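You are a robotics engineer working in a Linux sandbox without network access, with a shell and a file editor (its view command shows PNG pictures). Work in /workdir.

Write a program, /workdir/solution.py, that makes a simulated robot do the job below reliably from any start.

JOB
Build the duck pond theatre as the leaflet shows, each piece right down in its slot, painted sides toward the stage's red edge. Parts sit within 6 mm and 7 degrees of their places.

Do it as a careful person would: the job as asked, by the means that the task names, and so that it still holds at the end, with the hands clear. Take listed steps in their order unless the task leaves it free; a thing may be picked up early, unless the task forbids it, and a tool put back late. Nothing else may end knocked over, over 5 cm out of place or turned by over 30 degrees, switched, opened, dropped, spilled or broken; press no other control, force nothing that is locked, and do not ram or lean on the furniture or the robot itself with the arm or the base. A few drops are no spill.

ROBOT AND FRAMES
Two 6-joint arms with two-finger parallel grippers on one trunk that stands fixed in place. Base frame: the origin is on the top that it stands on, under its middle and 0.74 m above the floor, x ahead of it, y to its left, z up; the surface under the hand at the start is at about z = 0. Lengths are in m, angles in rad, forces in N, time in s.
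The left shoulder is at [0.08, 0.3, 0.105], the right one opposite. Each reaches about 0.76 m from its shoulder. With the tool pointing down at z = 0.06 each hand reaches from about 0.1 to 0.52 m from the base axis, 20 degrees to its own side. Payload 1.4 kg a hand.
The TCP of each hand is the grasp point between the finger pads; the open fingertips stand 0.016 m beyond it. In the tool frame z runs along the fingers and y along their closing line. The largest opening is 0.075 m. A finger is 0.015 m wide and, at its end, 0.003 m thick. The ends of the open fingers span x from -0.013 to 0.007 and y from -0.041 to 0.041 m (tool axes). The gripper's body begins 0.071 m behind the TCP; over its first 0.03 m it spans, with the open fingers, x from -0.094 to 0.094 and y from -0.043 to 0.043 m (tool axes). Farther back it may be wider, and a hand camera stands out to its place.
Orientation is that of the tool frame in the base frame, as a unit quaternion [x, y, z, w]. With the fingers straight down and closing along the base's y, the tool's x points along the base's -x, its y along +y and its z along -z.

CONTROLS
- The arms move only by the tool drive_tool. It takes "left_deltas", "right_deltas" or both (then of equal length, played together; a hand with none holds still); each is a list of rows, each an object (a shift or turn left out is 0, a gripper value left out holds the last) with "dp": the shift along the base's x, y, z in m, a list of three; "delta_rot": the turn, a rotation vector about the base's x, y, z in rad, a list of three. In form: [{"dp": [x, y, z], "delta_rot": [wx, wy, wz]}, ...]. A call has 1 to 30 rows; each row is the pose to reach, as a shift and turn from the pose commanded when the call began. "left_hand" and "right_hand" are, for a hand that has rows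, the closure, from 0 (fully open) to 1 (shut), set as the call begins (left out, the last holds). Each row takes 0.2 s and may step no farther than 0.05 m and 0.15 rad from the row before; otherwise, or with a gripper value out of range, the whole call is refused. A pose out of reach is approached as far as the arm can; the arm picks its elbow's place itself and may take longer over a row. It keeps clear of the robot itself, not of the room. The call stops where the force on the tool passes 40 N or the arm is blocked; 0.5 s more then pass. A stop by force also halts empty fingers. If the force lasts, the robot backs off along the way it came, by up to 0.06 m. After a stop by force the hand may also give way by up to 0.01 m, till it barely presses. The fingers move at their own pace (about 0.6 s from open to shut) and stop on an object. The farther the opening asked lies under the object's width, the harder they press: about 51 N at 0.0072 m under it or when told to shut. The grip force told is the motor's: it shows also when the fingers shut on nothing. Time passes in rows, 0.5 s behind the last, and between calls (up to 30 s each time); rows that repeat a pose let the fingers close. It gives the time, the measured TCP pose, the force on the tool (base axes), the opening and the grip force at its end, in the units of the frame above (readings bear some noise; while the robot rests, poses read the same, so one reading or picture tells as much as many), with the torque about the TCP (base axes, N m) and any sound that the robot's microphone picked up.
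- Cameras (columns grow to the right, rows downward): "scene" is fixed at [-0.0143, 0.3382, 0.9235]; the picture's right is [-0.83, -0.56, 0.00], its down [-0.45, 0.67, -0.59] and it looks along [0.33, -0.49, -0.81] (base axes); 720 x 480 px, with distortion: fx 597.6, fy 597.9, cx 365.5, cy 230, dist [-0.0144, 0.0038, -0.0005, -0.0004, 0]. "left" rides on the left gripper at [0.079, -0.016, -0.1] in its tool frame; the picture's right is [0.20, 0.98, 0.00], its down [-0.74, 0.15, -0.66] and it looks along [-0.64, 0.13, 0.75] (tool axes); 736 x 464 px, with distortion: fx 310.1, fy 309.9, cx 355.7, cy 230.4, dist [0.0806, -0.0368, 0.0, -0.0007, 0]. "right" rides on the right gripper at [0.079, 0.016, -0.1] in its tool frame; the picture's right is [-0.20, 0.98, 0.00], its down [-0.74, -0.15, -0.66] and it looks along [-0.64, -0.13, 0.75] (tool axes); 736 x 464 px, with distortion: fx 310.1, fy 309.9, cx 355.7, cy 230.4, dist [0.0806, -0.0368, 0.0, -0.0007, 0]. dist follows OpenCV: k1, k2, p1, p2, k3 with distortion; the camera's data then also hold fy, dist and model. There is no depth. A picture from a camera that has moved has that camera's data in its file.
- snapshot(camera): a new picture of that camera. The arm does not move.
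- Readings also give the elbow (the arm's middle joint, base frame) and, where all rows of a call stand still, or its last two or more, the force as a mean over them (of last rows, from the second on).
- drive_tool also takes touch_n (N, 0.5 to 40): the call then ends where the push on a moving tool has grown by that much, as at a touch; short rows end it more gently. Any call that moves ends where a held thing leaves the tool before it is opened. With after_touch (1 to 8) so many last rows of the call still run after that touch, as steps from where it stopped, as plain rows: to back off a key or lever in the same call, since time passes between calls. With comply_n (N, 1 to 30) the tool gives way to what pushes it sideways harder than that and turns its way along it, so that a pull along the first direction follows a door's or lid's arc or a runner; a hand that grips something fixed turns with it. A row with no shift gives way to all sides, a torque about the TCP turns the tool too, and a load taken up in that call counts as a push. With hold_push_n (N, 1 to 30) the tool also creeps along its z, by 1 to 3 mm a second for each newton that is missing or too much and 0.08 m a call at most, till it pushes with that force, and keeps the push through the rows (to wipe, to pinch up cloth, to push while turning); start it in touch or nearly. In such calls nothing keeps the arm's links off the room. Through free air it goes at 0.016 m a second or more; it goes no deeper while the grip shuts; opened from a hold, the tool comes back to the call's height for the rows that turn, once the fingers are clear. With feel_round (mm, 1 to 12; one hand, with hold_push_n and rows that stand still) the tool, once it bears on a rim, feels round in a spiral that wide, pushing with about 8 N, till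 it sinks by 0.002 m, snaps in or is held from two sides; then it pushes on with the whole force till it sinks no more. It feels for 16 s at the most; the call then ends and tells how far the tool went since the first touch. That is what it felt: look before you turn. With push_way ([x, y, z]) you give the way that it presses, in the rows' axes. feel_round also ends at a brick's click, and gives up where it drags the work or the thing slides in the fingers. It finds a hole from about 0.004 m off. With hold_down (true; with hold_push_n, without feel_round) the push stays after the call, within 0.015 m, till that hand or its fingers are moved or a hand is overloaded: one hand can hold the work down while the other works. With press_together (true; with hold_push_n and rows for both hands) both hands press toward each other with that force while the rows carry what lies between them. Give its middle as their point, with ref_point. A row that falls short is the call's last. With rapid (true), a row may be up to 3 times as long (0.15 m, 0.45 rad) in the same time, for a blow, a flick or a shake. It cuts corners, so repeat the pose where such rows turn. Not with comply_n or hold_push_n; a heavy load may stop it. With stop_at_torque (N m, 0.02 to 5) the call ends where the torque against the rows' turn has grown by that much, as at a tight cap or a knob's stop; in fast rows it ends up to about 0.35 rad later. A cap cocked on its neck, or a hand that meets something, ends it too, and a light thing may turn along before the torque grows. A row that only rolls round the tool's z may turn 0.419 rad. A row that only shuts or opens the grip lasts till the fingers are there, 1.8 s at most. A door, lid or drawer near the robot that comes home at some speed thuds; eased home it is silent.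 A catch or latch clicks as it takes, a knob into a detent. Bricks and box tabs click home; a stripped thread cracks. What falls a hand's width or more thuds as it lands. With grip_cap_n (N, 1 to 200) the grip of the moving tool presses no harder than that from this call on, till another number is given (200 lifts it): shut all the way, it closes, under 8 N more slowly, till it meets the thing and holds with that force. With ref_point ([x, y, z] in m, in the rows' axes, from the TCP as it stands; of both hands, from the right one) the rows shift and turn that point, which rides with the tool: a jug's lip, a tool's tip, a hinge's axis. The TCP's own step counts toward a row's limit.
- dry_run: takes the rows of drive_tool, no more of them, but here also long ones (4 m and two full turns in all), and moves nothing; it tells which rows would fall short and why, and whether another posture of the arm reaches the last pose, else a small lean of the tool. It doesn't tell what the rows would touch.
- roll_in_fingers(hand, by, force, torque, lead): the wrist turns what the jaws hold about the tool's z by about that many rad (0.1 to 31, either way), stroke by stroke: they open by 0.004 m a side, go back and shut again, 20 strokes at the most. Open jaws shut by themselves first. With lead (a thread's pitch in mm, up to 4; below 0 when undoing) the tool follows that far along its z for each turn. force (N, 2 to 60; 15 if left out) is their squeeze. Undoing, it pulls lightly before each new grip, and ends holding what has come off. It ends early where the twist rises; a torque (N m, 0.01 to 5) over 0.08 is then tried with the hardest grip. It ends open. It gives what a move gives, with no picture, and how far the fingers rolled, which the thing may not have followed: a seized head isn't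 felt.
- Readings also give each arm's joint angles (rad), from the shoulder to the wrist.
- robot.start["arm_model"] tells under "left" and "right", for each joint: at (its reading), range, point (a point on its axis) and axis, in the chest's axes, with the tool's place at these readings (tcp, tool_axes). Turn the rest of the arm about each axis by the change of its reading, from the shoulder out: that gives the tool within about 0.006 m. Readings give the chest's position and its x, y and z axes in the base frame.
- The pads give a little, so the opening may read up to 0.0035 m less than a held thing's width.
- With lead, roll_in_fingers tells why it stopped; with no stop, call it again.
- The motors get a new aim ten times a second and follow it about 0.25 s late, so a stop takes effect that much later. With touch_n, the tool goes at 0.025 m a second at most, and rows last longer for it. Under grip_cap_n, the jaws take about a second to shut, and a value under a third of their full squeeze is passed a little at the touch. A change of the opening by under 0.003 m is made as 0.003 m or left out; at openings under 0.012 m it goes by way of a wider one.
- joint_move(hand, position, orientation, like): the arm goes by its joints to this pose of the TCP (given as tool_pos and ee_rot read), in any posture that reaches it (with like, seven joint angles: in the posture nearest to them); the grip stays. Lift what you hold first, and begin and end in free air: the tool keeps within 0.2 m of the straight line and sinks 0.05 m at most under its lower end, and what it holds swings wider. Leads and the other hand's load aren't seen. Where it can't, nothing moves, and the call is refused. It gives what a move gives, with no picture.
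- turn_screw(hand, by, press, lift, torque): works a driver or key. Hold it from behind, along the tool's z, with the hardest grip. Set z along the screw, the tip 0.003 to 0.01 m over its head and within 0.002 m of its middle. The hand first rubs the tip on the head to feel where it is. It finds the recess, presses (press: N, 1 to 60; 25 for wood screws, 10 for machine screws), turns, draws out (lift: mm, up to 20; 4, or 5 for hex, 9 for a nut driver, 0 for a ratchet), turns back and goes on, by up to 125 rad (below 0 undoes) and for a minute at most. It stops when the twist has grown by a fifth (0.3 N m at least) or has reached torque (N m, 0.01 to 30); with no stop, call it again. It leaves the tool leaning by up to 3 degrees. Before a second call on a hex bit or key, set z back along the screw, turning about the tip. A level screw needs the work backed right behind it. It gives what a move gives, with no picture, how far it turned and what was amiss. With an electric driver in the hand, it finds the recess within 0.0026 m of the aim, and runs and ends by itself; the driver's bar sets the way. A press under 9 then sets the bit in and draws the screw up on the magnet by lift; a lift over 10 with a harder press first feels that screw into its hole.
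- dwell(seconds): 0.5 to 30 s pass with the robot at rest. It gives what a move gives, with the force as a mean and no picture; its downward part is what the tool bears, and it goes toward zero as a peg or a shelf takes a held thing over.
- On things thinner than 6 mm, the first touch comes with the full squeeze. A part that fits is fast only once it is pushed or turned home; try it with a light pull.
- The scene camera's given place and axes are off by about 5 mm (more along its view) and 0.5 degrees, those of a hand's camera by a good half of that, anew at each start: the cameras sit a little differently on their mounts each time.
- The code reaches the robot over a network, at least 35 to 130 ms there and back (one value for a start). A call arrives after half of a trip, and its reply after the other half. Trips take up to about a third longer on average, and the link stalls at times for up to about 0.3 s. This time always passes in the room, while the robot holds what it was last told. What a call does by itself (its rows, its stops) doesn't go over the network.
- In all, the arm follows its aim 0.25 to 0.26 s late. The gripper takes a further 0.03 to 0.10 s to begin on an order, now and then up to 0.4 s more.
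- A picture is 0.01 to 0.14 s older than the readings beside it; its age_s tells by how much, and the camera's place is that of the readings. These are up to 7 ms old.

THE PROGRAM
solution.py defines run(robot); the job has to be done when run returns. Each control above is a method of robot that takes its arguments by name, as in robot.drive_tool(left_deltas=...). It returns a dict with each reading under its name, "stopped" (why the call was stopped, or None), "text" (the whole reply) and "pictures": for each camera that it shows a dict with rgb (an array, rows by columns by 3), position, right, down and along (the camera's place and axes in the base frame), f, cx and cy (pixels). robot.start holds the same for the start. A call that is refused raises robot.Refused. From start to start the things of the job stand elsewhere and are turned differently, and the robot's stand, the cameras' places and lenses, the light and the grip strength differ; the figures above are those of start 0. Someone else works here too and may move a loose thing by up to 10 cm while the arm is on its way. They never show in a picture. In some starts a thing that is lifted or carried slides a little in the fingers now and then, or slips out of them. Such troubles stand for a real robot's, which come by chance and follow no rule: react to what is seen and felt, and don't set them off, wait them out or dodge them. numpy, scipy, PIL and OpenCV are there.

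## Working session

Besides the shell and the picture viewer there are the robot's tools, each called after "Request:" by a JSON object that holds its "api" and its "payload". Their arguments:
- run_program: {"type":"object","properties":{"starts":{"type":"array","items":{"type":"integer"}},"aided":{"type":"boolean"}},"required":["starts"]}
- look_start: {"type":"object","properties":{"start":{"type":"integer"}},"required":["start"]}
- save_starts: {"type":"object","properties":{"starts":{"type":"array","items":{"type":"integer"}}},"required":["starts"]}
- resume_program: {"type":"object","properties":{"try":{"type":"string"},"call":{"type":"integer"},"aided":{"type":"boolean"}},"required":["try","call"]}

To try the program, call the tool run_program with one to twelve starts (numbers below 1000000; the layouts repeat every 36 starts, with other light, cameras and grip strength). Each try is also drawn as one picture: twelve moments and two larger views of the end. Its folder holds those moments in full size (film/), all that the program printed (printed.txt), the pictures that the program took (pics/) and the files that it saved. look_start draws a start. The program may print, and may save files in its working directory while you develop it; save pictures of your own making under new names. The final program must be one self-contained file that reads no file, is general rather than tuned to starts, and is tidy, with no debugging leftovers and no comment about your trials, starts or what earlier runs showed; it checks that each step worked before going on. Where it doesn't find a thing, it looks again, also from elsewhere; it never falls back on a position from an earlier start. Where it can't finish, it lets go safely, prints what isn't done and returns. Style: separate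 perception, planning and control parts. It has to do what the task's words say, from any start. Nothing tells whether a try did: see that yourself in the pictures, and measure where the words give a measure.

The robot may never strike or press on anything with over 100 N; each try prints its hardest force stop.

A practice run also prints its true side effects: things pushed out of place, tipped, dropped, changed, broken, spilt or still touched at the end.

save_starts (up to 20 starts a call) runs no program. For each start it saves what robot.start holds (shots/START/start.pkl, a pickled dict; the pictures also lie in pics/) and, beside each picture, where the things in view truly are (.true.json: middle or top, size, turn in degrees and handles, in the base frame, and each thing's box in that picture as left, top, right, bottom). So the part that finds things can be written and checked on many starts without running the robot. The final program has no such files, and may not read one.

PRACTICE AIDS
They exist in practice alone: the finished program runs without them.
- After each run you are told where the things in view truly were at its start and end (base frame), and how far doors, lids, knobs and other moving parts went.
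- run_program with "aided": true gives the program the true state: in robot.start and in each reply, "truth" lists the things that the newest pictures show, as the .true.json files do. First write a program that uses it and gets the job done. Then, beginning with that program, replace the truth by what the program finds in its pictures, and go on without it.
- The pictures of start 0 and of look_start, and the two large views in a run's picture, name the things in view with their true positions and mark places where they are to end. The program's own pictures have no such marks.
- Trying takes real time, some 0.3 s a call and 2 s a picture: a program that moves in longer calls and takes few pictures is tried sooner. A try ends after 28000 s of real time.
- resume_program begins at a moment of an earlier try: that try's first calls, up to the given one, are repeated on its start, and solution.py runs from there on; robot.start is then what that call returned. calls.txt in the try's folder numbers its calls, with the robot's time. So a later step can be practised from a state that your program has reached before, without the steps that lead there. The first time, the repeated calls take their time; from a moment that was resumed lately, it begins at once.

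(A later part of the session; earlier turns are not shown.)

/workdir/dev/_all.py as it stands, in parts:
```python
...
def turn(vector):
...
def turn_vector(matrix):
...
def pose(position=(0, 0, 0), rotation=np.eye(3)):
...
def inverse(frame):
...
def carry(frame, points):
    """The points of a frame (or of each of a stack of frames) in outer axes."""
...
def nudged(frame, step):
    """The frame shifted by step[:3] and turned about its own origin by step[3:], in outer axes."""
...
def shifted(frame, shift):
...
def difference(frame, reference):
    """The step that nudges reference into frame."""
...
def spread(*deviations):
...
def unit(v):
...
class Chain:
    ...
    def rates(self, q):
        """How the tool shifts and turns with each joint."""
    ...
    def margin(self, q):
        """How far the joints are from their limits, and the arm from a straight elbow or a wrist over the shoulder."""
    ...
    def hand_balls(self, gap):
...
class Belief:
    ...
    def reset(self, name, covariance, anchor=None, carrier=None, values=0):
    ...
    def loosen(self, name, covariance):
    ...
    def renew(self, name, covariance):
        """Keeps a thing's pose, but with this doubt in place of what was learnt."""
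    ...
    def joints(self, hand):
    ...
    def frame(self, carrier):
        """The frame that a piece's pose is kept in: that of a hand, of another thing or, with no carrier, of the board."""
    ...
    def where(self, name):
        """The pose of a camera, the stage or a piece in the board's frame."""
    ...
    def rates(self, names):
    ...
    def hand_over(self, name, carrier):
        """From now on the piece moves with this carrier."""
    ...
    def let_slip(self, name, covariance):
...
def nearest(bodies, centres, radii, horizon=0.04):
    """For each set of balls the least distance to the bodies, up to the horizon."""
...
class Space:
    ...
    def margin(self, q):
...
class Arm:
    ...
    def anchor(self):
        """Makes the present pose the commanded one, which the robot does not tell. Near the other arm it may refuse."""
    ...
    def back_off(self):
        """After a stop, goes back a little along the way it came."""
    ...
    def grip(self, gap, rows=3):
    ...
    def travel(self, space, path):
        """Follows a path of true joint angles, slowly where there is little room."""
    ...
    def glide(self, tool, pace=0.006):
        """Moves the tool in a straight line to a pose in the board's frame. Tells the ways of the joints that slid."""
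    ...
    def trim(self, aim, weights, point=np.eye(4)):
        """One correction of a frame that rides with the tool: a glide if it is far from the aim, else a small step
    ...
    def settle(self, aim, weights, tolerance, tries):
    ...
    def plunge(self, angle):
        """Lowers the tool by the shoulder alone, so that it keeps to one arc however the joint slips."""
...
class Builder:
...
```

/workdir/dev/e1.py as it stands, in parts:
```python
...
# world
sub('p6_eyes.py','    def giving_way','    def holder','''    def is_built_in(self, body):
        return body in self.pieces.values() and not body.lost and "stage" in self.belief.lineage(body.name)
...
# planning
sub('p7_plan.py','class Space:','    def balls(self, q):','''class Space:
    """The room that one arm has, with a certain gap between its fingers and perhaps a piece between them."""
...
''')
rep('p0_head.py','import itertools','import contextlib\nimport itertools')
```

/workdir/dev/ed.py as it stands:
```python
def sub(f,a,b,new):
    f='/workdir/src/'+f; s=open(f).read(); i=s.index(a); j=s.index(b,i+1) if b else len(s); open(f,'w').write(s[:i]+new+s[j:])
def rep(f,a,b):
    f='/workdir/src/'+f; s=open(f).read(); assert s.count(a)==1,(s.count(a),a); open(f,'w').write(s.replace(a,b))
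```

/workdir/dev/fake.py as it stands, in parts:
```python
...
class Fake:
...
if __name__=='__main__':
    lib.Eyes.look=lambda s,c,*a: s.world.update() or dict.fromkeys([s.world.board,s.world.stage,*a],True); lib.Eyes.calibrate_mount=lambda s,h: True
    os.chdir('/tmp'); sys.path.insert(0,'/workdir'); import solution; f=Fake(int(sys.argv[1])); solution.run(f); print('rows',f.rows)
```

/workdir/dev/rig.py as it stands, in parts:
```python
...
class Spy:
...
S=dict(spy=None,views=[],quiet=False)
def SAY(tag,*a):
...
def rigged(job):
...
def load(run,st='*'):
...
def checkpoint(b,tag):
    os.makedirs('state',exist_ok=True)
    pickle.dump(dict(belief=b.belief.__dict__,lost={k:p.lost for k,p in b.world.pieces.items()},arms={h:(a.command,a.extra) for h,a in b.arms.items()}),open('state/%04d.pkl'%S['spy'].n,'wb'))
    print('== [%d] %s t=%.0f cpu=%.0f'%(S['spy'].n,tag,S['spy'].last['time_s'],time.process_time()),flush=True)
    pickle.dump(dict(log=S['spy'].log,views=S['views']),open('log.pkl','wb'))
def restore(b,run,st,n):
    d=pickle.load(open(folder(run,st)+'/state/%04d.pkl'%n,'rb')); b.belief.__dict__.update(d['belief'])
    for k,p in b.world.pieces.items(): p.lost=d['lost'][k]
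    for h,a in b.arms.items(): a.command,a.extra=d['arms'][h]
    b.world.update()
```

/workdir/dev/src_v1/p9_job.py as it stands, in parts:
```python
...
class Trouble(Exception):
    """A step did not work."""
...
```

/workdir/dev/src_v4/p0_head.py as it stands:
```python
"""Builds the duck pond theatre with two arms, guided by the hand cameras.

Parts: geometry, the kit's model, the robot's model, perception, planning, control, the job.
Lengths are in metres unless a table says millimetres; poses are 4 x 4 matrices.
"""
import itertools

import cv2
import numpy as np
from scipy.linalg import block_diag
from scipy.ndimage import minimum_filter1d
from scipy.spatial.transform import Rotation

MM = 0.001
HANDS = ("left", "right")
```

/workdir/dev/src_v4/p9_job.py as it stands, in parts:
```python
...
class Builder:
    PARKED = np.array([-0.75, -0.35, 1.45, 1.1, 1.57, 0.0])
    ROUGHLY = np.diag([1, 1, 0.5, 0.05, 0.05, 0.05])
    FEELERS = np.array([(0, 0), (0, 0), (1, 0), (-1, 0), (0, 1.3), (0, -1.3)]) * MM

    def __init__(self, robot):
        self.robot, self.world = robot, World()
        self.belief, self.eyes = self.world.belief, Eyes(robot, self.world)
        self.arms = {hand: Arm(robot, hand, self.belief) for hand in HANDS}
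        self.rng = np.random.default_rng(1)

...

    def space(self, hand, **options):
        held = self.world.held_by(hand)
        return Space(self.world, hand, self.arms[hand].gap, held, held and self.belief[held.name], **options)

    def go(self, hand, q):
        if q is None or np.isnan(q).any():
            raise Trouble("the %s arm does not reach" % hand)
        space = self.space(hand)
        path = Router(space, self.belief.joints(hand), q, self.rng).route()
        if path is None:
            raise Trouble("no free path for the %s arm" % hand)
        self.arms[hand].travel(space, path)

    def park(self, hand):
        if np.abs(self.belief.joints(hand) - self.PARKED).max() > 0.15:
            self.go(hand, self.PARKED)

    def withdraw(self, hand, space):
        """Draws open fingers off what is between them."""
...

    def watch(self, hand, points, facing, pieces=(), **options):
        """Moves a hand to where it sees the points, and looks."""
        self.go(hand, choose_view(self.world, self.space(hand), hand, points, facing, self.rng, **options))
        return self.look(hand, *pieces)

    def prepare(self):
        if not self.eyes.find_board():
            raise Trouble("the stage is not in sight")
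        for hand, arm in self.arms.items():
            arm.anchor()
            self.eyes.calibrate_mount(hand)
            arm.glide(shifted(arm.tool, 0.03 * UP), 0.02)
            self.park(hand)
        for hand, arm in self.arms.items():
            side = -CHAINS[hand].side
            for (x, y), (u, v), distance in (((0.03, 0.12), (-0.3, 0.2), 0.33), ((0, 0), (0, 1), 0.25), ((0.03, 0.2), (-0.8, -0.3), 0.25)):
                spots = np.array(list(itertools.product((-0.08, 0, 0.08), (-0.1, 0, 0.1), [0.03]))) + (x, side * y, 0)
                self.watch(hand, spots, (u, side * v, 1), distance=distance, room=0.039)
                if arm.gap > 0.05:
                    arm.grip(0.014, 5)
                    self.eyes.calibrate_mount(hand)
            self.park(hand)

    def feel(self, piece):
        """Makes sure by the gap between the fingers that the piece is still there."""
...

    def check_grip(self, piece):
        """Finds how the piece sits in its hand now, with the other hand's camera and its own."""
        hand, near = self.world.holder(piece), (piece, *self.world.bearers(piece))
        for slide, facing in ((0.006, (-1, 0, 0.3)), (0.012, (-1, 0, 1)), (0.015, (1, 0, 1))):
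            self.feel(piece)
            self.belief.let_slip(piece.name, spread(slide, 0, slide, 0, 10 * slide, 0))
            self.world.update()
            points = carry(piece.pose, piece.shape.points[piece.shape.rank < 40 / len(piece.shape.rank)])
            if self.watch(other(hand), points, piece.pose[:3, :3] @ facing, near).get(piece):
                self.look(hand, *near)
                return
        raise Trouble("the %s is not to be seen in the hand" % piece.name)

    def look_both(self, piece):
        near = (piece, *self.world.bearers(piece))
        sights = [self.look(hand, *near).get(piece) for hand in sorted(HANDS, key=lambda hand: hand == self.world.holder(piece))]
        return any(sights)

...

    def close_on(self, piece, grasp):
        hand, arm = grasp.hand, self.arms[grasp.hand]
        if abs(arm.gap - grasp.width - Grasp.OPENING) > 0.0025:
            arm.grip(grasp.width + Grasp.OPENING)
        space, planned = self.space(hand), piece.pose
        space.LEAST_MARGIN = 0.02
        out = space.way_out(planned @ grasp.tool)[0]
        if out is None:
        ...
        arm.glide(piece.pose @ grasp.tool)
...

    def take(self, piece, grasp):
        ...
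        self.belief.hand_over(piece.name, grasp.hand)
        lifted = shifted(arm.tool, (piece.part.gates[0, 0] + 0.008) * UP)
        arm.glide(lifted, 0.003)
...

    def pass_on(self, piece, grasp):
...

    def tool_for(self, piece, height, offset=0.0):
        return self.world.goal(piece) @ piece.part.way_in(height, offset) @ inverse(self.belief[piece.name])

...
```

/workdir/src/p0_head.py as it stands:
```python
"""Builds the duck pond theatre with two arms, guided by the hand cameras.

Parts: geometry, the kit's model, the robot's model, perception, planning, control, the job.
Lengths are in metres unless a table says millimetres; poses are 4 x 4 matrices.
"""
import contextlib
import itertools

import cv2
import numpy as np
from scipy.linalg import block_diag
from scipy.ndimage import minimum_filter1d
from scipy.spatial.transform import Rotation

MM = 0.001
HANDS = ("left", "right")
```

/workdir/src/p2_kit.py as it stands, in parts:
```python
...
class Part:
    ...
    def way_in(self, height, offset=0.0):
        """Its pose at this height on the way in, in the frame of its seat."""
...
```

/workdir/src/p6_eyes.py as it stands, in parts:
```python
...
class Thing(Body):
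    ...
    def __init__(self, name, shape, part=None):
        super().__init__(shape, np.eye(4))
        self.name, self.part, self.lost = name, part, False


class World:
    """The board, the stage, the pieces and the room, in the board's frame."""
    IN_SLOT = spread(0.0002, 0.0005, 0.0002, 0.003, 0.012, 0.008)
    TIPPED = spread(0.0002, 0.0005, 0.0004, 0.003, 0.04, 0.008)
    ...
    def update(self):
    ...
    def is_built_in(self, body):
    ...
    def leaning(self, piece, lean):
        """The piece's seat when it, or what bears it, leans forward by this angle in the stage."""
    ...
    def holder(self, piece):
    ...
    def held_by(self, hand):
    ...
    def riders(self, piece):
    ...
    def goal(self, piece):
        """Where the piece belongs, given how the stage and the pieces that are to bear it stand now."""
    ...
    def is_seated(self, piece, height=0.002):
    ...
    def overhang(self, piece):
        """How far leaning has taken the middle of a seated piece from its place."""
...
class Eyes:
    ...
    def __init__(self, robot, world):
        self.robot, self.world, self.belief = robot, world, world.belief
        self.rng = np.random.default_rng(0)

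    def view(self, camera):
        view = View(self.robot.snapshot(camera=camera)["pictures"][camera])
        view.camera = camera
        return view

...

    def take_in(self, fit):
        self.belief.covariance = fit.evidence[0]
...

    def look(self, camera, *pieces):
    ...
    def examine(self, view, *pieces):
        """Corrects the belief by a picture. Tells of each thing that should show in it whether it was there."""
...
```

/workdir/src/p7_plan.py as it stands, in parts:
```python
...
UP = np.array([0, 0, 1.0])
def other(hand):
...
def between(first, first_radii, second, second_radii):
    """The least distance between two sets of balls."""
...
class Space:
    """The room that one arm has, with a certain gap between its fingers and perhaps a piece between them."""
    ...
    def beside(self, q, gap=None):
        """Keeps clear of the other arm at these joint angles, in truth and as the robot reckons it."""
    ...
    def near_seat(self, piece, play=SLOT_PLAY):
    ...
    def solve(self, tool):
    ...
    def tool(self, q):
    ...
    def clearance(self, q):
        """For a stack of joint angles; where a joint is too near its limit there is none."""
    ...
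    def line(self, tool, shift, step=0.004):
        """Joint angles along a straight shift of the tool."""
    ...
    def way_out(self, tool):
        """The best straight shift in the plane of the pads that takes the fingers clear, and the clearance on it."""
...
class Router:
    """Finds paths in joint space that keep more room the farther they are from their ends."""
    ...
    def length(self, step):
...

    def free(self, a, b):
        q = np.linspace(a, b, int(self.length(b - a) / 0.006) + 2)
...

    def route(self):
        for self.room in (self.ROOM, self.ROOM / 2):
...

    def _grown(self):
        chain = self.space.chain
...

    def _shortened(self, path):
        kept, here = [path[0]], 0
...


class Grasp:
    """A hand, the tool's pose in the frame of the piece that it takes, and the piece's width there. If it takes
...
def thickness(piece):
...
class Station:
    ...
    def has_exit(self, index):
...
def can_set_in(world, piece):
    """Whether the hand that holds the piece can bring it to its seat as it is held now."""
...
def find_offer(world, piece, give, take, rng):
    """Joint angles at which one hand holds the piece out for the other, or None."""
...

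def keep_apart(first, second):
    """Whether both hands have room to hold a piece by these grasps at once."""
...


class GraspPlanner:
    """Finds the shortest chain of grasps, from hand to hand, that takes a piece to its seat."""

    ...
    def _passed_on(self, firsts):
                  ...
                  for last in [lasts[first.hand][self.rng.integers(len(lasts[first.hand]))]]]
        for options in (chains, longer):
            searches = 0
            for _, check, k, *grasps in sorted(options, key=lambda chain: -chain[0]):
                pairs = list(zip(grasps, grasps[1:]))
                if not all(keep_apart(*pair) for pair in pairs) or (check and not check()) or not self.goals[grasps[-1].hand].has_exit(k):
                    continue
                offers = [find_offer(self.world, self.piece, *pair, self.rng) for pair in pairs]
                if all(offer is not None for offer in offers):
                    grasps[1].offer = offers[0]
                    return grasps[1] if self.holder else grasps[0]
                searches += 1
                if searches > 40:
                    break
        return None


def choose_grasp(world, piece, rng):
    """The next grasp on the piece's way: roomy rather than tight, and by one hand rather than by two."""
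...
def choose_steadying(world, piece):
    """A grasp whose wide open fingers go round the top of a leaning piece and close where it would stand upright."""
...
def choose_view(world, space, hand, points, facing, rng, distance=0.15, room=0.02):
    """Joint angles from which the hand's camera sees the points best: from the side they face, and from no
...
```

```bash
cd /workdir/dev; cat > e2.py <<'EOF'
from ed import *
sub('p7_plan.py','def keep_apart','class GraspPlanner','''def room_between(first, second):
    """How far apart the two hands are while they hold a piece by these grasps at once."""
    balls = [carry(grasp.tool, CHAINS[grasp.hand].hand_balls(grasp.open_gap)) for grasp in (first, second)]
    chain = CHAINS[first.hand]
    return between(balls[0], chain.hand[:, 3], balls[1], chain.berth[:len(chain.hand)])


''')
sub('p7_plan.py','        for options in (chains, longer):','def choose_grasp','''        for options in (chains, longer):
            options = [(mark, min(map(room_between, grasps, grasps[1:])), check, k, grasps) for mark, check, k, *grasps in options]
            searches = 0
            for _, room, check, k, grasps in sorted(options, key=lambda chain: -chain[0] - 120 * min(chain[1], 0.03)):
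                if room < 0.007 or (check and not check()) or not self.goals[grasps[-1].hand].has_exit(k):
                    continue
                offers = [find_offer(self.world, self.piece, *pair, self.rng) for pair in zip(grasps, grasps[1:])]
                if all(offer is not None for offer in offers):
                    grasps[1].offer = offers[0]
                    return grasps[1] if self.holder else grasps[0]
                searches += 1
                if searches > 20:
                    break
        return None


''')
sub('p9_job.py','    def space(self, hand','    def park','''    def space(self, hand, **options):
        held = self.world.held_by(hand)
        return Space(self.world, hand, self.arms[hand].gap, held, held and self.belief[held.name], **options)

    def go(self, hand, q):
        if q is None or np.isnan(q).any():
            raise Trouble("the %s arm does not reach" % hand)
        arm, space = self.arms[hand], self.space(hand)
        path = Router(space, self.belief.joints(hand), q, self.rng).route()
        if path is None:
            raise Trouble("no free path for the %s arm" % hand)
        arm.travel(space, path)
        if arm.adrift and space.clearance(q[None])[0] > 0.02:
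            arm.anchor()

''')
sub('p9_job.py','    def watch(self','    def prepare','''    def watch(self, hand, points, facing, pieces=(), space=None, **options):
        """Moves a hand to where it sees the points, and looks."""
        self.go(hand, choose_view(self.world, space or self.space(hand), hand, points, facing, self.rng, **options))
        return self.look(hand, *pieces)

    def survey(self, hand, pieces):
        """Looks at the theatre from one side to see how these pieces stand in it. Tells of each whether it was there."""
        self.park(other(hand))
        points = np.vstack([piece.outline(40 // len(pieces) + 3) for piece in pieces])
        self.watch(hand, points, (-0.9, -CHAINS[hand].side, 1), distance=0.24, room=0.03)
        view, sight = self.eyes.last_view, {}
        for piece in pieces:
            self.belief.renew(piece.name, World.IN_SLOT if piece.part.hangs else World.TIPPED)
        for piece in pieces:
            sight[piece] = self.eyes.examine(view, piece, *self.world.bearers(piece), *self.world.riders(piece)).get(piece)
        SAY("survey", *["%s:%s/%.0f" % (p.name[:8], sight[p], 1000 * turn_vector(self.belief[p.name])[1]) for p in pieces])
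        return sight

''')
sub('p9_job.py','    def check_grip','    def look_both','''    def check_grip(self, piece, heading=None):
        """Finds how the piece sits in its hand now, with the other hand's camera and its own. The other arm keeps
        out of the way of where the piece is heading."""
        hand, near = self.world.holder(piece), (piece, *self.world.bearers(piece))
        for slide, facing in ((0.006, (-1, 0, 0.3)), (0.012, (-1, 0, 1)), (0.015, (1, 0, 1))):
            self.feel(piece)
            self.belief.let_slip(piece.name, spread(slide, 0, slide, 0, 10 * slide, 0))
            space = self.space(other(hand))
            for q in () if heading is None else heading:
                space.beside(q)
            if self.watch(other(hand), piece.outline(40), piece.pose[:3, :3] @ facing, near, space).get(piece):
                self.look(hand, *near)
                return
        raise Trouble("the %s is not to be seen in the hand" % piece.name)

''')
sub('p9_job.py','    def close_on','    def take','''    def reach(self, piece, grasp):
        """Brings the open fingers round the piece."""
        hand, arm = grasp.hand, self.arms[grasp.hand]
        if abs(arm.gap - grasp.open_gap) > 0.0025:
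            arm.grip(grasp.open_gap, 4)
        space, planned = self.space(hand), piece.pose
        space.LEAST_MARGIN = 0.02
        out = space.way_out(planned @ grasp.tool)[0]
        if out is None:
            raise Trouble("no way for the fingers to the %s" % piece.name)
        self.go(hand, space.solve(shifted(planned @ grasp.tool, out)))
        if self.look(hand, piece).get(piece) is False or np.linalg.norm(piece.pose[:3, 3] - planned[:3, 3]) > 0.012:
            raise Trouble("the %s is not where it was" % piece.name)
        weights = np.diag([0.5, 1, 0.5, 0.03, 0.03, 0.03]) @ np.kron(np.eye(2), arm.tool[:3, :3].T)
        arm.settle(shifted(piece.pose @ grasp.tool, out), weights, 0.002, 2)
        arm.glide(piece.pose @ grasp.tool)
        self.look(hand, piece)
        arm.settle(piece.pose @ grasp.tool, weights, 0.0012, 3)

    def close_on(self, piece, grasp):
        arm = self.arms[grasp.hand]
        self.reach(piece, grasp)
        arm.grip(0, 6)
        SAY("shut", difference(arm.tool, piece.pose @ grasp.tool), arm.gap)
        if not -0.004 < arm.gap - grasp.width < 0.002 or arm.gap < 0.0015:
            raise Trouble("the fingers have missed the %s" % piece.name)

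    def steady(self, piece):
        """Stands a piece that leans in its slot upright, between fingers that all but close."""
        grasp = choose_steadying(self.world, piece)
        if grasp is None:
            raise Trouble("no way to stand the %s upright" % piece.name)
        arm = self.arms[grasp.hand]
        self.park(other(grasp.hand))
        self.reach(piece, grasp)
        arm.grip(grasp.width + 0.002, 6)
        arm.grip(grasp.open_gap - 0.01, 4)
        self.belief.reset(piece.name, World.TIPPED, piece.part.seat, "stage")
        self.withdraw(grasp.hand, self.space(grasp.hand))

''')
rep('p9_job.py','(piece.part.gates[0, 0] + 0.008)','(piece.part.gate + 0.008)')
sub('p9_job.py','    def tool_for',None,'''    def tool_for(self, piece, height, offset=0.0, seat=None):
        seat = self.world.goal(piece) if seat is None else seat
        return seat @ piece.part.way_in(height, offset) @ inverse(self.belief[piece.name])

    def bring(self, piece):
        """Carries the piece to the roomiest height from which it can sink straight to its seat.
        Tells some joint angles on the way down."""
        hand, part = self.world.holder(piece), piece.part
        space, yielding = self.space(hand, alone=True), self.space(hand, alone=True).near_seat(piece)
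        space.LEAST_MARGIN = yielding.LEAST_MARGIN = 0.02
        q = space.solve(np.array([self.tool_for(piece, part.gate + rise, part.offset) for rise in np.arange(0.006, 0.06, 0.004)]))
        room = np.where(np.minimum.accumulate(yielding.clearance(q)) > -0.002, np.minimum(space.clearance(q), 0.022), -1)
        self.park(other(hand))
        self.go(hand, q[np.argmax(room - 1e-4 * np.arange(len(q)))])
        return [angles for angles in (q[0], space.solve(self.tool_for(piece, 0))) if np.isfinite(angles).all()]

    def look_in_hand(self, piece, slip):
        """Looks with both cameras at a held piece that may have slid this far, and at what is to bear it."""
        self.feel(piece)
        self.belief.let_slip(piece.name, spread(np.array([1, 0.12, 1, 3, 10, 3]) * slip))
        for bearer in self.world.bearers(piece):
            self.belief.loosen(bearer.name, 400 * slip * World.IN_SLOT)
        return self.look_both(piece)

    def line_up(self, piece, feeler):
        """Sets the piece's tip on the arc that leads through its gate. Tells how far the shoulder has to turn."""
        arm, part = self.arms[self.world.holder(piece)], piece.part
        tip = pose((0, 0, -part.gate))
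        for trims in range(9):
            point = self.belief[piece.name] @ tip
            rate = arm.rates(point)[:, 1]
            way = rate / -rate[2]
            entry = shifted(self.world.goal(piece) @ part.way_in(part.gate - 0.001, part.offset) @ tip, (*feeler, 0))
            aim = nudged(entry, -0.006 * way)
            miss = difference(arm.tool @ point, aim)
            weights = np.diag([1, 0.8, 0.25 if miss[2] < 0 else 0.1, max(0.02, 0.3 * part.span),
                               0.028 if part.lean[0] else 0.015, max(0.015, part.span)])
            weights[:, 2] += weights @ (way * (1, 1, 0, 1, 1, 1))
            if np.linalg.norm(weights @ miss) < 0.0006 + 0.00005 * trims or trims == 8:
                SAY("lined", miss, trims, way * MM ** 0)
                return max(miss[2] + 0.011, 0.005) / -rate[2]
            arm.trim(aim, weights, point)
            self.look(arm.hand, piece, *self.world.bearers(piece))

    def pass_gate(self, piece):
        """Lines the piece up over its gate and lets it plunge through; where it catches, lifts it and aims anew."""
        arm, gate, offset = self.arms[self.world.holder(piece)], piece.part.gate, piece.part.offset
        for attempt, feeler in enumerate(self.FEELERS):
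            arm.settle(self.tool_for(piece, gate + 0.006, offset), self.ROUGHLY, 0.004, 1)
            if not self.look_in_hand(piece, 0.001):
                raise Trouble("the %s has moved in the fingers" % piece.name)
            arm.plunge(self.line_up(piece, feeler))
            SAY("plunged", self.world.offsets(piece).ravel(), attempt)
            if self.world.height(piece) > gate - 0.0035:
                arm.glide(self.tool_for(piece, gate - 0.007, offset), 0.003)
                SAY("pushed", self.world.offsets(piece).ravel())
            self.belief.loosen("stage", World.BRUSHED)
            if self.world.height(piece) < gate - 0.0035:
                return
        raise Trouble("the %s does not go in" % piece.name)

    def hook_on(self, piece):
        """Presses the bearer back with the piece's front, so that the hook passes behind it on the way down."""
        arm, seat = self.arms[self.world.holder(piece)], self.world.goal(piece)
        for press in (0.0015, 0.0025, 0.001, 0.0035):
            for height in (0.018, 0.0105):
                arm.glide(self.tool_for(piece, height, press, seat), 0.002)
                SAY("hook", (inverse(seat) @ self.belief.where(piece.name))[:3, 3] * 1000, press)
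            if self.world.height(piece) < 0.0135:
                return
        raise Trouble("the %s does not hook on" % piece.name)

    def sink_in_notch(self, piece):
        """Lets a hooked piece plunge into its notch. It is never lifted far, for its hook would draw the bearer out."""
        arm, lean = self.arms[self.world.holder(piece)], piece.part.lean[0]
        for attempt, feeler in enumerate(np.array([0, 0, 1, -1, 1.8, -1.8]) * MM):
            seat = pose(self.world.leaning(piece, lean)[:3, 3], self.world.goal(piece)[:3, :3])
            if attempt or np.linalg.norm((self.tool_for(piece, 0.0105, 0, seat) - arm.tool)[:3, 3]) > 0.004:
                arm.glide(self.tool_for(piece, 0.0105, 0, seat), 0.002)
            self.look_in_hand(piece, 0.0015)
            for _ in range(3):
                point, offsets = self.belief[piece.name], self.world.offsets(piece).mean(0)
                rate = arm.rates(point)[:, 1]
                miss = offsets[1] - (offsets[2] - NOTCH_DEPTH * MM) * rate[1] / rate[2] - feeler
                SAY("notch", offsets * 1000, miss * 1000, turn_vector(piece.pose)[1], turn_vector(self.world.bearers(piece)[0].pose)[1])
                if abs(miss) < 0.0005:
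                    break
                arm.trim(shifted(arm.tool @ point, (0, -miss, 0)), np.diag([0.3, 1, 0.4, 0.02, 0.02, 0.01]), point)
                self.look(arm.hand, piece, *self.world.bearers(piece))
            arm.plunge(max(self.world.height(piece) + 0.001, 0.005) / -rate[2])
            SAY("plunged", self.world.offsets(piece).ravel(), attempt)
            if self.world.height(piece) < 0.0055:
                return

    def set_in(self, piece):
        hand, bearers = self.world.holder(piece), self.world.bearers(piece)
        arm = self.arms[hand]
        self.check_grip(piece, self.bring(piece))
        if not can_set_in(self.world, piece):
            return
        self.pass_gate(piece)
        if piece.part.hangs:
            self.hook_on(piece)
            self.sink_in_notch(piece)
            upright = shifted(self.world.leaning(piece, 0.005), self.world.offsets(piece).mean(0) * (0, 1, 0))
            arm.glide(upright @ inverse(self.belief[piece.name]), 0.002)
            self.belief.reset(bearers[0].name, World.TIPPED, bearers[0].part.seat, "stage")
        else:
            arm.glide(self.tool_for(piece, 0), 0.003)
        seen = self.look_in_hand(piece, 0.002)
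        SAY("sunk", self.world.offsets(piece).ravel(), seen, turn_vector(piece.pose)[1])
        if not (piece.part.hangs or (seen and self.world.is_seated(piece, piece.part.gate - 0.003))):
            raise Trouble("the %s is not down in its seat" % piece.name)
        self.belief.hand_over(piece.name, bearers[0].name if piece.part.hangs else "stage")
        arm.grip(thickness(piece) + Grasp.RELEASE, 4)
        self.withdraw(hand, self.space(hand).near_seat(piece))
        self.belief.loosen("stage", World.BRUSHED)
        self.belief.loosen(piece.name, spread(0.001, 0.001, 0.003, 0.02, 0.03, 0.01))
        for bearer in bearers:
            self.belief.loosen(bearer.name, World.IN_SLOT)
        seen = self.look_both(piece)
        SAY("left", self.world.offsets(piece).ravel(), seen, turn_vector(piece.pose)[1])
        self.review(other(hand), piece)

    # The whole

    def review(self, hand, piece):
        """Surveys the piece just handled and the tall ones, which tip at a touch."""
        self.survey(hand, [each for each in self.world.pieces.values()
                           if self.world.is_built_in(each) and (each is piece or each.shape.high[2] > 0.1 or each.part.rests_on)])

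    def come_clear(self):
        """After a step has failed: lifts what is held out of its slot and draws empty hands back."""
        for arm in self.arms.values():
            arm.back_off()
        for hand, arm in sorted(self.arms.items(), key=lambda item: bool(self.world.held_by(item[0]))):
            space = self.space(hand)
            space.LEAST_MARGIN = 0
            if self.world.held_by(hand):
                room = space.clearance(space.line(arm.tool, 0.04 * UP))
                arm.glide(shifted(arm.tool, 0.004 * np.argmax(np.minimum(room, 0.006)) * UP), 0.003)
            elif space.clearance(self.belief.joints(hand)[None])[0] < 0.006:
                arm.grip(arm.gap + 0.006 if arm.gap < 0.02 else None, 4)
                self.withdraw(hand, self.space(hand))

    def advance(self, piece):
        """Does the next thing that the piece needs."""
        self.world.update()
        if piece.lost:
            raise Trouble("the %s is lost" % piece.name)
        if self.world.holder(piece) and can_set_in(self.world, piece):
            return self.set_in(piece)
        if not self.world.holder(piece) and self.world.is_seated(piece):
            leaner = self.world.bearers(piece)[0] if piece.part.hangs else piece
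            self.steady(leaner)
            return self.review(self.rng.choice(HANDS), leaner)
        grasp = choose_grasp(self.world, piece, self.rng)
        if grasp is None:
            raise Trouble("no way to grasp the %s" % piece.name)
        SAY("grasp", piece.name, grasp.hand, grasp.tool[:3, 2], carry(grasp.tool, PINCH) * 1000)
        return self.pass_on(piece, grasp) if self.world.holder(piece) else self.take(piece, grasp)

    def is_done(self, piece):
        return self.world.is_built_in(piece) and self.world.is_seated(piece) and self.world.overhang(piece) < 0.0048

    def unfinished(self):
        """The pieces that are not yet right: a held one first, then in the leaflet's order."""
        return sorted((piece for piece in self.world.pieces.values() if not self.is_done(piece)),
                      key=lambda piece: not self.world.holder(piece))

    def build(self):
        steps, troubled = collections.Counter(), False
        while self.unfinished():
            piece = self.unfinished()[0]
            steps[piece] += 1
            if steps[piece] > self.MOST_STEPS:
                return
            STEP(self, piece)
            try:
                if troubled:
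                    self.come_clear()
                self.advance(piece)
                troubled = False
            except (Trouble, self.robot.Refused) as trouble:
                print("Trying again:", trouble)
                troubled = True
''')
rep('p9_job.py','''    ROUGHLY =''','''    MOST_STEPS = 7
    ROUGHLY =''')
rep('p0_head.py','import contextlib','import collections\nimport contextlib')
rep('p6_eyes.py','''        self.name, self.part, self.lost = name, part, False
''','''        self.name, self.part, self.lost = name, part, False

    def outline(self, count):
        """So many points on its edges, in the board's frame."""
        return carry(self.pose, self.shape.points[self.shape.rank < count / len(self.shape.rank)])
''')
rep('p6_eyes.py','''        self.rng = np.random.default_rng(0)
''','''        self.rng, self.last_view = np.random.default_rng(0), None
''')
rep('p6_eyes.py','''        view.camera = camera
        return view''','''        view.camera, self.last_view = camera, view
        return view''')
EOF
python e2.py
cat >> rig.py <<'EOF'
def STEP(b,p):
    S['width']=thickness(p); checkpoint(b,p.name)
    if S['spy'].n>S.get('limit',900): raise SystemError('call limit')
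lib.STEP=STEP
EOF
sed -i "s/arms={h:(a.command,a.extra) for h,a in b.arms.items()}/arms={h:(a.command,a.extra,a.adrift,a.way_back) for h,a in b.arms.items()}/; s/a.command,a.extra=d\['arms'\]\[h\]/a.command,a.extra,a.adrift,a.way_back=d['arms'][h]/" rig.py
cat > sol_full.py <<'EOF'
import sys; sys.path.insert(0,'/workdir/dev')
from rig import *
def job(b,spy):
    b.prepare(); b.build()
    checkpoint(b,'end'); print('UNFINISHED',[p.name for p in b.unfinished()])
    for h in HANDS: b.park(h)
run=rigged(job)
EOF
cp sol_full.py ../solution.py
sed -i "s/lib.Eyes.look=lambda s,c,\*a:/lib.Eyes.examine=lambda s,c,*a:/" fake.py
time timeout 570 python fake.py 8 2>&1 | grep -vE "settle|lined" | cut -c1-150 | tail -70
```

```text
  [324] sunk [0.1 0.1 0.1 0.1 0.1 0.1] True -0.0005869033180991135
  [328] left [0.1 0.1 0.1 0.1 0.1 0.1] True -0.0005869033180991135
  [332] survey sky:True/0 sun:True/-4 apple tr:True/1 cherry t:True/-1 second d:True/-1
== [332] left reed t=0 cpu=137
  [332] grasp left reed right [ 0.  -0.2 -1. ] [ 0.  -0.  14.5]
  [340] shut [-0.4 -0.3 -0.6 -1.   2.1  0. ] 0.0032
  [342] grip [-0.2 -0.  -0.6  0.  -1.   0. ]
== [342] left reed t=0 cpu=139
  [353] plunged [-0.3 -0.5  6.8 -0.3 -0.5  7.1] 0
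  [356] sunk [0.1 0.1 0.3 0.1 0.1 0.3] True -0.000389308209433362
  [360] left [0.1 0.1 0.3 0.1 0.1 0.3] True -0.000389308209433362
  [364] survey sky:True/0 sun:True/-4 apple tr:True/1 cherry t:True/-1 left ree:True/-0
== [364] right reed t=0 cpu=146
  [364] grasp right reed right [ 0.  0. -1.] [ 0.  -0.  14.5]
  [371] shut [-0.  -0.1 -0.2 -1.  -0.5 -0.9] 0.0032
  [373] grip [ 0.1 -0.  -0.2  0.   1.  -0. ]
== [373] right reed t=0 cpu=149
  [384] plunged [-0.8 -0.   7.2 -0.8 -0.   7.3] 0
  [387] sunk [-0.   0.1  0.2 -0.   0.1  0.2] True -0.00035858816188325633
  [391] left [-0.   0.1  0.2 -0.   0.1  0.2] True -0.00035858816188325633
  [394] survey sky:True/0 sun:True/-4 apple tr:True/1 cherry t:True/-1 right re:True/-0
== [394] short wave t=0 cpu=155
  [394] grasp short wave right [ 0.   0.2 -1. ] [  0.  -18.3  14.5]
  [402] shut [-0.3 -0.4 -1.1 -2.4  2.  -1.4] 0.0032
  [404] grip [-0.6 -0.  -1.   0.  -2.4 -0. ]
== [404] short wave t=0 cpu=158
  [414] plunged [-0.6 -0.6  6.6 -0.6 -0.6  7.6] 0
  [417] sunk [-0.5 -0.5 -0.7 -0.5 -0.5 -0.6] True 0.0017540200811046736
  [421] left [-0.5 -0.5 -0.7 -0.5 -0.5 -0.6] True 0.0017540200811046736
  [424] survey sky:True/0 sun:True/-4 apple tr:True/1 cherry t:True/-1 short wa:True/2
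== [424] left pillar t=0 cpu=163
  [424] grasp left pillar right [ 0.   0.2 -1. ] [ 0.  -9.  74.7]
Trying again: no free path for the right arm
== [426] left pillar t=0 cpu=183
  [426] grasp left pillar right [ 0.   0.2 -1. ] [ 0.  -9.  74.7]
Trying again: no free path for the right arm
== [426] left pillar t=0 cpu=200
  [426] grasp left pillar right [ 0.   0.2 -1. ] [ 0.  -9.  74.7]
Trying again: no free path for the right arm
== [426] left pillar t=0 cpu=218
  [426] grasp left pillar right [ 0.   0.2 -1. ] [ 0.  -9.  74.7]
  [432] shut [-0.3  0.1 -0.1  0.5  0.5 -0.3] 0.0092
  [434] grip [ 0.1 -0.  -0.1  0.   0.5 -0. ]
== [434] left pillar t=0 cpu=232
  [445] plunged [-0.7 -0.7  6.4 -0.5 -0.7  7.1] 0
  [448] sunk [-0.2  0.4 -0.2 -0.2  0.4 -0.2] True 0.0007792185656100908
  [452] left [-0.2  0.4 -0.2 -0.2  0.4 -0.2] True 0.0007792185656100908
  [455] survey sky:True/0 sun:True/-4 apple tr:True/1 cherry t:True/-1 left pil:True/1
== [455] right pillar t=0 cpu=240
  [455] grasp right pillar right [ 0.  -0.3 -0.9] [ 0.   6.  42.7]
  [463] shut [-0.1  0.1 -0.3  0.4  1.  -0.1] 0.0092
  [465] grip [ 0.2 -0.  -0.2  0.   0.4  0. ]
== [465] right pillar t=0 cpu=243
  [475] plunged [-1.2 -0.9  6.5 -1.3 -0.9  7.3] 0
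  [478] sunk [ 0.6  0.3  0.   0.6  0.3 -0. ] True -0.0018591085333998954
  [482] left [ 0.6  0.3  0.   0.6  0.3 -0. ] True -0.0018591085333998954
  [486] survey sky:True/0 sun:True/-4 apple tr:True/1 cherry t:True/-1 left pil:True/1 right pi:True/-2
== [486] arch t=0 cpu=253
  [486] grasp arch right [ 0.   0.6 -0.8] [ 0.   0.  19.6]
  [493] shut [ 0.1 -0.2  0.3 -1.9 -1.4 -0.2] 0.0122
  [495] grip [-0.   0.   0.4 -0.  -1.9  0. ]
== [495] arch t=0 cpu=258
  [508] plunged [1.7 0.8 2.1 1.6 0.9 6. ] 0
  [511] sunk [-0.1 -0.2 -0.4 -0.2 -0.2 -0.1] True 0.0011119573675289376
  [515] left [-0.1 -0.2 -0.4 -0.2 -0.2 -0.1] True 0.0011119573675289376
  [518] survey sky:True/0 sun:True/-4 apple tr:True/1 cherry t:True/-1 left pil:True/1 right pi:True/-2 arch:True/1
== [518] end t=0 cpu=265
UNFINISHED []
calls 519 real 266 in calls 1 cpu 265 MB 515
rows 4000
real	4m26.611s
user	4m0.095s
sys	0m25.044s
```

```bash
cd /workdir/dev; cat > t40.py <<'EOF'
from rig import *
from fake import Fake
f=Fake(8); spy=S['spy']=Spy(f); b=spy.b=Builder(spy)
d=pickle.load(open('/tmp/state/0426.pkl','rb')); b.belief.__dict__.update(d['belief']); b.world.update()
p=b.world.pieces['left pillar']; g=choose_grasp(b.world,p,b.rng); sp=b.space('right'); sp.LEAST_MARGIN=0.02
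out=sp.way_out(p.pose@g.tool)[0]; q=sp.solve(shifted(p.pose@g.tool,out)); q0=b.belief.joints('right'); print(out,q,q0,b.belief.joints('left'))
sp=b.space('right'); print(sp.clearance(np.array([q0,q])),sp.margin(np.array([q0,q])))
L=np.linspace(q,q0,30); print(sp.clearance(L),sp.margin(L))
for dz in (0.01,.02,.03,.04,.06): x=sp.solve(shifted(sp.tool(q),dz*UP)); print(dz,sp.margin(x),sp.clearance(x[None]))
for k in range(4):
    t=time.time(); r=Router(b.space('right'),q0,q,b.rng).route(); print(None if r is None else len(r),time.time()-t)
EOF
python t40.py
```

```text
[ 0.     -0.0383  0.0321] [-0.4109  0.0369  1.7192  1.4577  1.4118 -1.9992] [-0.7501 -0.3519  1.4506  1.1001  1.5708  0.    ] [-0.75   -0.35    1.4505  1.1003  1.5699 -0.0001]
[0.04   0.0092] [0.2776 0.0598]
[0.0092 0.0081 0.0034 0.0013 0.0003 0.0011 0.0007 0.0045 0.0111 0.0162 0.0209 0.0265 0.0319 0.0384 0.04   0.04   0.04   0.04   0.04   0.04   0.04   0.04   0.04   0.04   0.04
 0.04   0.04   0.04   0.04   0.04  ] [0.0598 0.0907 0.103  0.1153 0.1276 0.14   0.1523 0.1646 0.177  0.1893 0.2016 0.214  0.2263 0.2386 0.2509 0.2633 0.2756 0.2879 0.3003 0.3126 0.3249 0.3373 0.3484 0.3392 0.3298
 0.32   0.3099 0.2994 0.2887 0.2776]
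0.01 0.038448288755035476 [-1.]
0.02 -0.0016558735653322554 [-1.]
0.03 -0.042082815474194124 [-1.]
0.04 -0.08293893933398322 [-1.]
0.06 -0.16646244103836882 [-1.]
None 16.653658390045166
3 10.194254875183105
3 11.016062259674072
3 9.44530463218689
```

```bash
cd /workdir/dev; cat > e3.py <<'EOF'
from ed import *
sub('p7_plan.py','    def _grown(self):','    def _shortened','''    def _roomier(self, q):
        """A short step from these joint angles that gains room and height."""
        nodes = q + unit(self.rng.normal(size=(150, 6))) / self.WEIGHTS * self.rng.uniform(0.015, 0.05, (150, 1))
        nodes[0] = np.nan_to_num(self.space.solve(shifted(self.space.tool(q), 0.04 * UP)))
        gains = self.space.clearance(nodes) + 0.1 * self.space.tool(nodes)[:, 2, 3] + 0.03 * np.minimum(self.space.margin(nodes), 0.3)
        return next((node for node in nodes[np.argsort(-gains)[:8]] if self.free(q, node)), q)

    def _grown(self):
        """Grows two trees from the ends till they meet: first out of the narrows, then at random."""
        chain = self.space.chain
        low, high = np.maximum(self.ends.min(0) - 0.8, chain.LOW), np.minimum(self.ends.max(0) + 0.8, chain.HIGH)
        trees = [[[end]] for end in self.ends]
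        for attempt in range(700):
            grown, opposite = trees[attempt % 2], trees[1 - attempt % 2]
            if attempt < 10 or self.rng.random() < 0.08:
                branch = grown[-1] if attempt < 10 else grown[self.rng.integers(len(grown))]
                node = self._roomier(branch[-1])
            else:
                aim = self.rng.uniform(low, high)
                branch = min(grown, key=lambda path: self.length(path[-1] - aim))
                node = branch[-1] + (aim - branch[-1]) * min(1, self.rng.uniform(0.04, 0.16) / self.length(aim - branch[-1]))
            if self.free(branch[-1], node):
                grown.append(branch + [node])
                meeting = min(opposite, key=lambda path: self.length(path[-1] - node))
                if self.free(node, meeting[-1]):
                    path = grown[-1] + meeting[::-1]
                    return path[::-1] if attempt % 2 else path
        return None

''')
EOF
python e3.py; python t40.py | tail -4; (time timeout 500 python fake.py 2 2>&1 | grep -E "==|Trying|Error|line |hook|notch|calls|rows|UNF" | cut -c1-150 | tail -70)
```

```text
4 9.677608251571655
4 0.5228221416473389
4 18.028532028198242
4 6.394398927688599
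== [26] sky t=0 cpu=13
== [34] sky t=0 cpu=17
== [53] sun t=0 cpu=27
== [61] sun t=0 cpu=28
  [71] hook [-0.5 -0.1 17.7] 0.0015
  [72] hook [ 0.7 -0.1 10.7] 0.0015
  [74] notch [ 0.7 -0.1 10.7] 0.012209860247952332 -0.0624858051402272 -0.049334801671259705
== [85] hill t=0 cpu=37
== [93] hill t=0 cpu=42
== [115] apple tree t=0 cpu=51
== [124] apple tree t=0 cpu=54
== [146] cherry tree t=0 cpu=65
== [154] cherry tree t=0 cpu=67
== [177] long wave t=0 cpu=81
== [187] long wave t=0 cpu=90
== [210] mother duck t=0 cpu=103
== [218] mother duck t=0 cpu=107
== [240] first duckling t=0 cpu=129
== [248] first duckling t=0 cpu=132
== [270] second duckling t=0 cpu=140
== [280] second duckling t=0 cpu=145
== [302] left reed t=0 cpu=158
== [312] left reed t=0 cpu=162
== [334] right reed t=0 cpu=171
== [344] right reed t=0 cpu=175
== [365] short wave t=0 cpu=187
== [376] short wave t=0 cpu=191
== [397] left pillar t=0 cpu=202
== [408] left pillar t=0 cpu=209
== [429] right pillar t=0 cpu=219
== [439] right pillar t=0 cpu=225
== [461] arch t=0 cpu=231
== [469] arch t=0 cpu=237
== [491] end t=0 cpu=249
UNFINISHED []
calls 492 real 252 in calls 1 cpu 249 MB 512
rows 3898
real	4m12.221s
user	3m36.940s
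sys	0m32.304s
```

```bash
cd /workdir/dev; cat >> t40.py <<'EOF'
sp=b.space('right'); R=Router(sp,q0,q,b.rng); R.room=R.ROOM; x=q
def parts(x):
    c=sp.balls(x[None]); r=sp.chain.radii
    return [(getattr(B,'name','-'),round(1000*nearest([B],c[:,:-5],r[:-5])[0],1)) for B in sp.bodies if nearest([B],c[:,:-5],r[:-5])[0]<0.03], 2*(between(c[:,:-15],r[:-15],c[:,-9:],r[-9:])-0.012)
for k in range(6):
    print(x,sp.clearance(x[None]),sp.margin(x),R.length(x-q),parts(x),R.free(x,q0)); x=R._roomier(x)
EOF
sed -i 's/^for k in range(4):/for k in range(0):/' t40.py; python t40.py | tail -6
```

```text
[-0.4109  0.0369  1.7192  1.4577  1.4118 -1.9992] [0.0092] 0.05979114438732758 0.0 ([('left pillar', np.float64(9.2)), ('right pillar', np.float64(11.9))], array([0.1746])) False
[-0.4109  0.0369  1.7192  1.4577  1.4118 -1.9992] [0.0092] 0.05979114438732758 0.0 ([('left pillar', np.float64(9.2)), ('right pillar', np.float64(11.9))], array([0.1746])) False
[-0.4109  0.0369  1.7192  1.4577  1.4118 -1.9992] [0.0092] 0.05979114438732758 0.0 ([('left pillar', np.float64(9.2)), ('right pillar', np.float64(11.9))], array([0.1746])) False
[-0.4162 -0.0345  1.6268  1.49    1.404  -1.9858] [0.017] 0.04597935035521861 0.046483230065600595 ([('left pillar', np.float64(22.4)), ('right pillar', np.float64(17.0))], array([0.1699])) False
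[-0.4339 -0.0302  1.5407  1.4242  1.2418 -1.8783] [0.0296] 0.11183990701509994 0.07977385335315426 ([('right pillar', np.float64(29.6))], array([0.1793])) True
[-0.4441 -0.0293  1.4673  1.3367  1.3122 -1.8336] [0.04] 0.19929526470824932 0.103289937449553 ([], array([0.1915])) True
```

```bash
cd /workdir/dev; cat > e4.py <<'EOF'
from ed import *
sub('p7_plan.py','    def free(self, a, b):','    def route','''    def spare(self, q):
        """The room at these joint angles beyond what is needed there."""
        needed = np.minimum(self.room, (self.at_ends - 0.0015 + 0.12 * self.length(q[:, None] - self.ends)).min(1))
        return self.space.clearance(q) - needed

    def free(self, a, b):
        q = np.linspace(a, b, int(self.length(b - a) / 0.006) + 2)
        return all((self.spare(q[part]) >= 0).all() for part in (np.s_[3::6], np.s_[:]))

''')
sub('p7_plan.py','    def _roomier','    def _grown','''    def _roomier(self, q):
        """A short step from these joint angles that gains room and height."""
        steps = unit(self.rng.normal(size=(200, 6))) / self.WEIGHTS * self.rng.uniform(0.01, 0.05, (200, 1))
        steps[0] = np.nan_to_num(self.space.solve(shifted(self.space.tool(q), 0.04 * UP)) - q)
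        for part in (0.25, 0.6):
            steps = steps[self.spare(q + part * steps) >= 0]
        nodes = q + steps
        gains = self.space.clearance(nodes) + 0.1 * self.space.tool(nodes)[:, 2, 3] + 0.03 * np.minimum(self.space.margin(nodes), 0.3)
        return next((node for node in nodes[np.argsort(-gains)[:8]] if self.free(q, node)), q)

''')
rep('p7_plan.py','''            if attempt < 10 or self.rng.random() < 0.08:
                branch = grown[-1] if attempt < 10 else''','''            if attempt < 14 or self.rng.random() < 0.05:
                branch = grown[-1] if attempt < 14 else''')
EOF
python e4.py; sed -i 's/^for k in range(0):/for k in range(6):/' t40.py; python t40.py | tail -12 | cut -c1-100
```

```text
4 11.798356533050537
4 7.274343490600586
4 12.355895042419434
5 3.315870523452759
5 31.241913557052612
4 2.399843454360962
[-0.4109  0.0369  1.7192  1.4577  1.4118 -1.9992] [0.0092] 0.05979114438732758 0.0 ([('left pillar',
[-0.4109  0.0369  1.7192  1.4577  1.4118 -1.9992] [0.0092] 0.05979114438732758 0.0 ([('left pillar',
[-0.4075  0.0244  1.7172  1.4508  1.4254 -1.9356] [0.0094] 0.08517594897654979 0.010175516031686344 
[-0.3857  0.0015  1.6819  1.4776  1.4554 -1.9624] [0.0133] 0.05839125850200233 0.025973177141043618 
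[-0.371  -0.0416  1.6691  1.465   1.4584 -1.8644] [0.0165] 0.07103897864417186 0.04720419468256946 (
[-0.4136 -0.094   1.5741  1.4731  1.4465 -1.8479] [0.0316] 0.06290962063512562 0.08028556160435968 (
```

```bash
cd /workdir/dev; cat >> t40.py <<'EOF'
old=Router.free
def fr(s,a,c):
    t=time.time(); r=old(s,a,c); n=int(s.length(c-a)/.006)+2; L=np.linspace(a,c,n); sp_=s.spare(L)
    print('free',r,'%.3f %.3f'%(s.length(a-q),s.length(c-q)),'%.3f'%s.space.clearance(a[None])[0],sp_.argmin(),n,'%.4f'%sp_.min(),'%.2f'%(time.time()-t)); return r
Router.free=fr
Router(b.space('right'),q0,q,b.rng).route()
EOF
sed -i 's/^for k in range(6):$/for k in range(0):/' t40.py; python t40.py | grep free | head -50
```

```text
free False 0.360 0.000 0.040 48 62 -0.0159 0.09
free True 0.360 0.365 0.040 0 8 0.0220 0.02
free True 0.360 0.365 0.040 0 8 0.0220 0.02
free False 0.365 0.000 0.040 48 62 -0.0140 0.06
free False 0.000 0.021 0.009 2 5 -0.0003 0.02
free False 0.000 0.010 0.009 2 3 -0.0024 0.01
free True 0.000 0.000 0.009 0 2 0.0015 0.01
free False 0.000 0.360 0.009 13 62 -0.0159 0.06
free True 0.365 0.371 0.040 0 10 0.0220 0.02
free True 0.365 0.371 0.040 0 10 0.0220 0.02
free False 0.371 0.000 0.040 51 63 -0.0177 0.07
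free False 0.000 0.014 0.009 3 4 -1.0094 0.01
free True 0.000 0.000 0.009 0 2 0.0015 0.01
free False 0.000 0.360 0.009 13 62 -0.0159 0.06
free True 0.371 0.389 0.040 0 10 0.0220 0.02
free True 0.371 0.389 0.040 0 10 0.0220 0.02
free False 0.389 0.000 0.040 58 66 -0.0166 0.06
free False 0.000 0.011 0.009 2 3 -0.0007 0.01
free False 0.000 0.012 0.009 3 4 -0.0019 0.01
free False 0.000 0.010 0.009 2 3 -0.0025 0.01
free False 0.000 0.036 0.009 7 8 -1.0120 0.01
free True 0.000 0.000 0.009 0 2 0.0015 0.01
free False 0.000 0.360 0.009 13 62 -0.0159 0.06
free True 0.389 0.414 0.040 0 10 0.0220 0.02
free True 0.389 0.414 0.040 0 10 0.0220 0.02
free False 0.414 0.000 0.040 62 70 -0.0152 0.07
free False 0.000 0.013 0.009 3 4 -0.0007 0.01
free True 0.000 0.000 0.009 0 2 0.0015 0.01
free False 0.000 0.360 0.009 13 62 -0.0159 0.06
free True 0.414 0.438 0.040 0 9 0.0220 0.02
free True 0.414 0.438 0.040 0 9 0.0220 0.02
free False 0.438 0.000 0.040 67 74 -0.0158 0.11
free True 0.000 0.011 0.009 2 3 0.0002 0.01
free True 0.000 0.011 0.009 2 3 0.0002 0.01
free False 0.011 0.360 0.009 13 61 -0.0168 0.06
free True 0.438 0.449 0.040 0 10 0.0220 0.03
free True 0.438 0.449 0.040 0 10 0.0220 0.02
free False 0.449 0.011 0.040 70 76 -0.0169 0.07
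free True 0.011 0.011 0.009 0 2 0.0002 0.01
free False 0.011 0.360 0.009 13 61 -0.0168 0.06
free True 0.449 0.466 0.040 0 10 0.0220 0.03
free True 0.449 0.466 0.040 0 10 0.0220 0.02
free False 0.466 0.011 0.040 72 78 -0.0150 0.08
free False 0.011 0.012 0.009 2 3 -0.0005 0.01
free True 0.011 0.011 0.009 0 2 0.0002 0.01
free False 0.011 0.360 0.009 13 61 -0.0168 0.06
free True 0.389 0.385 0.040 0 22 0.0220 0.04
free False 0.385 0.011 0.040 58 65 -0.0145 0.07
free False 0.011 0.137 0.009 7 24 -0.0183 0.05
free True 0.360 0.324 0.040 0 14 0.0220 0.03Exception ignored on flushing sys.stdout:
BrokenPipeError: [Errno 32] Broken pipe
```

```bash
cd /workdir/dev; cat > e5.py <<'EOF'
from ed import *
sub('p7_plan.py','    def spare(self, q):','    def route','''    def free(self, a, b):
        q = np.linspace(a, b, int(self.length(b - a) / 0.006) + 2)
        needed = np.minimum(self.room, (self.at_ends - 0.0015 + 0.12 * self.length(q[:, None] - self.ends)).min(1))
        return all((self.space.clearance(q[part]) >= needed[part]).all() for part in (np.s_[3::6], np.s_[:]))

''')
sub('p7_plan.py','    def _roomier','    def _grown','''    def _roomier(self, q):
        """A short step from these joint angles that gains room and height."""
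        way, best = np.zeros(6), []
        for length, scatter in ((0.006, 1), (0.012, 0.3), (0.025, 0.2), (0.04, 0.12)):
            ways = unit(way + scatter * self.rng.normal(size=(60, 6)))
            nodes = q + length * ways / self.WEIGHTS
            gains = self.space.clearance(nodes) + 0.1 * self.space.tool(nodes)[:, 2, 3] + 0.04 * np.minimum(self.space.margin(nodes), 0.3)
            order = np.argsort(-gains)
            way, best = unit(ways[order[:4]].mean(0)), [nodes[order[0]]] + best
        return next((node for node in best if self.free(q, node)), q)

''')
rep('p7_plan.py','''            if attempt < 14 or self.rng.random() < 0.05:
                branch = grown[-1] if attempt < 14 else''','''            if attempt < 10 or self.rng.random() < 0.05:
                branch = grown[-1] if attempt < 10 else''')
EOF
python e5.py; sed -i '/^old=Router.free/,$d' t40.py; sed -i '0,/^for k in range(0):/s//for k in range(8):/' t40.py; python t40.py | tail -8 | cut -c1-100
```

```text
5 7.81293249130249
5 1.6821234226226807
4 15.587546110153198
4 1.5310184955596924
5 1.2501428127288818
5 2.867002010345459
4 5.5415730476379395
5 5.271888971328735
```

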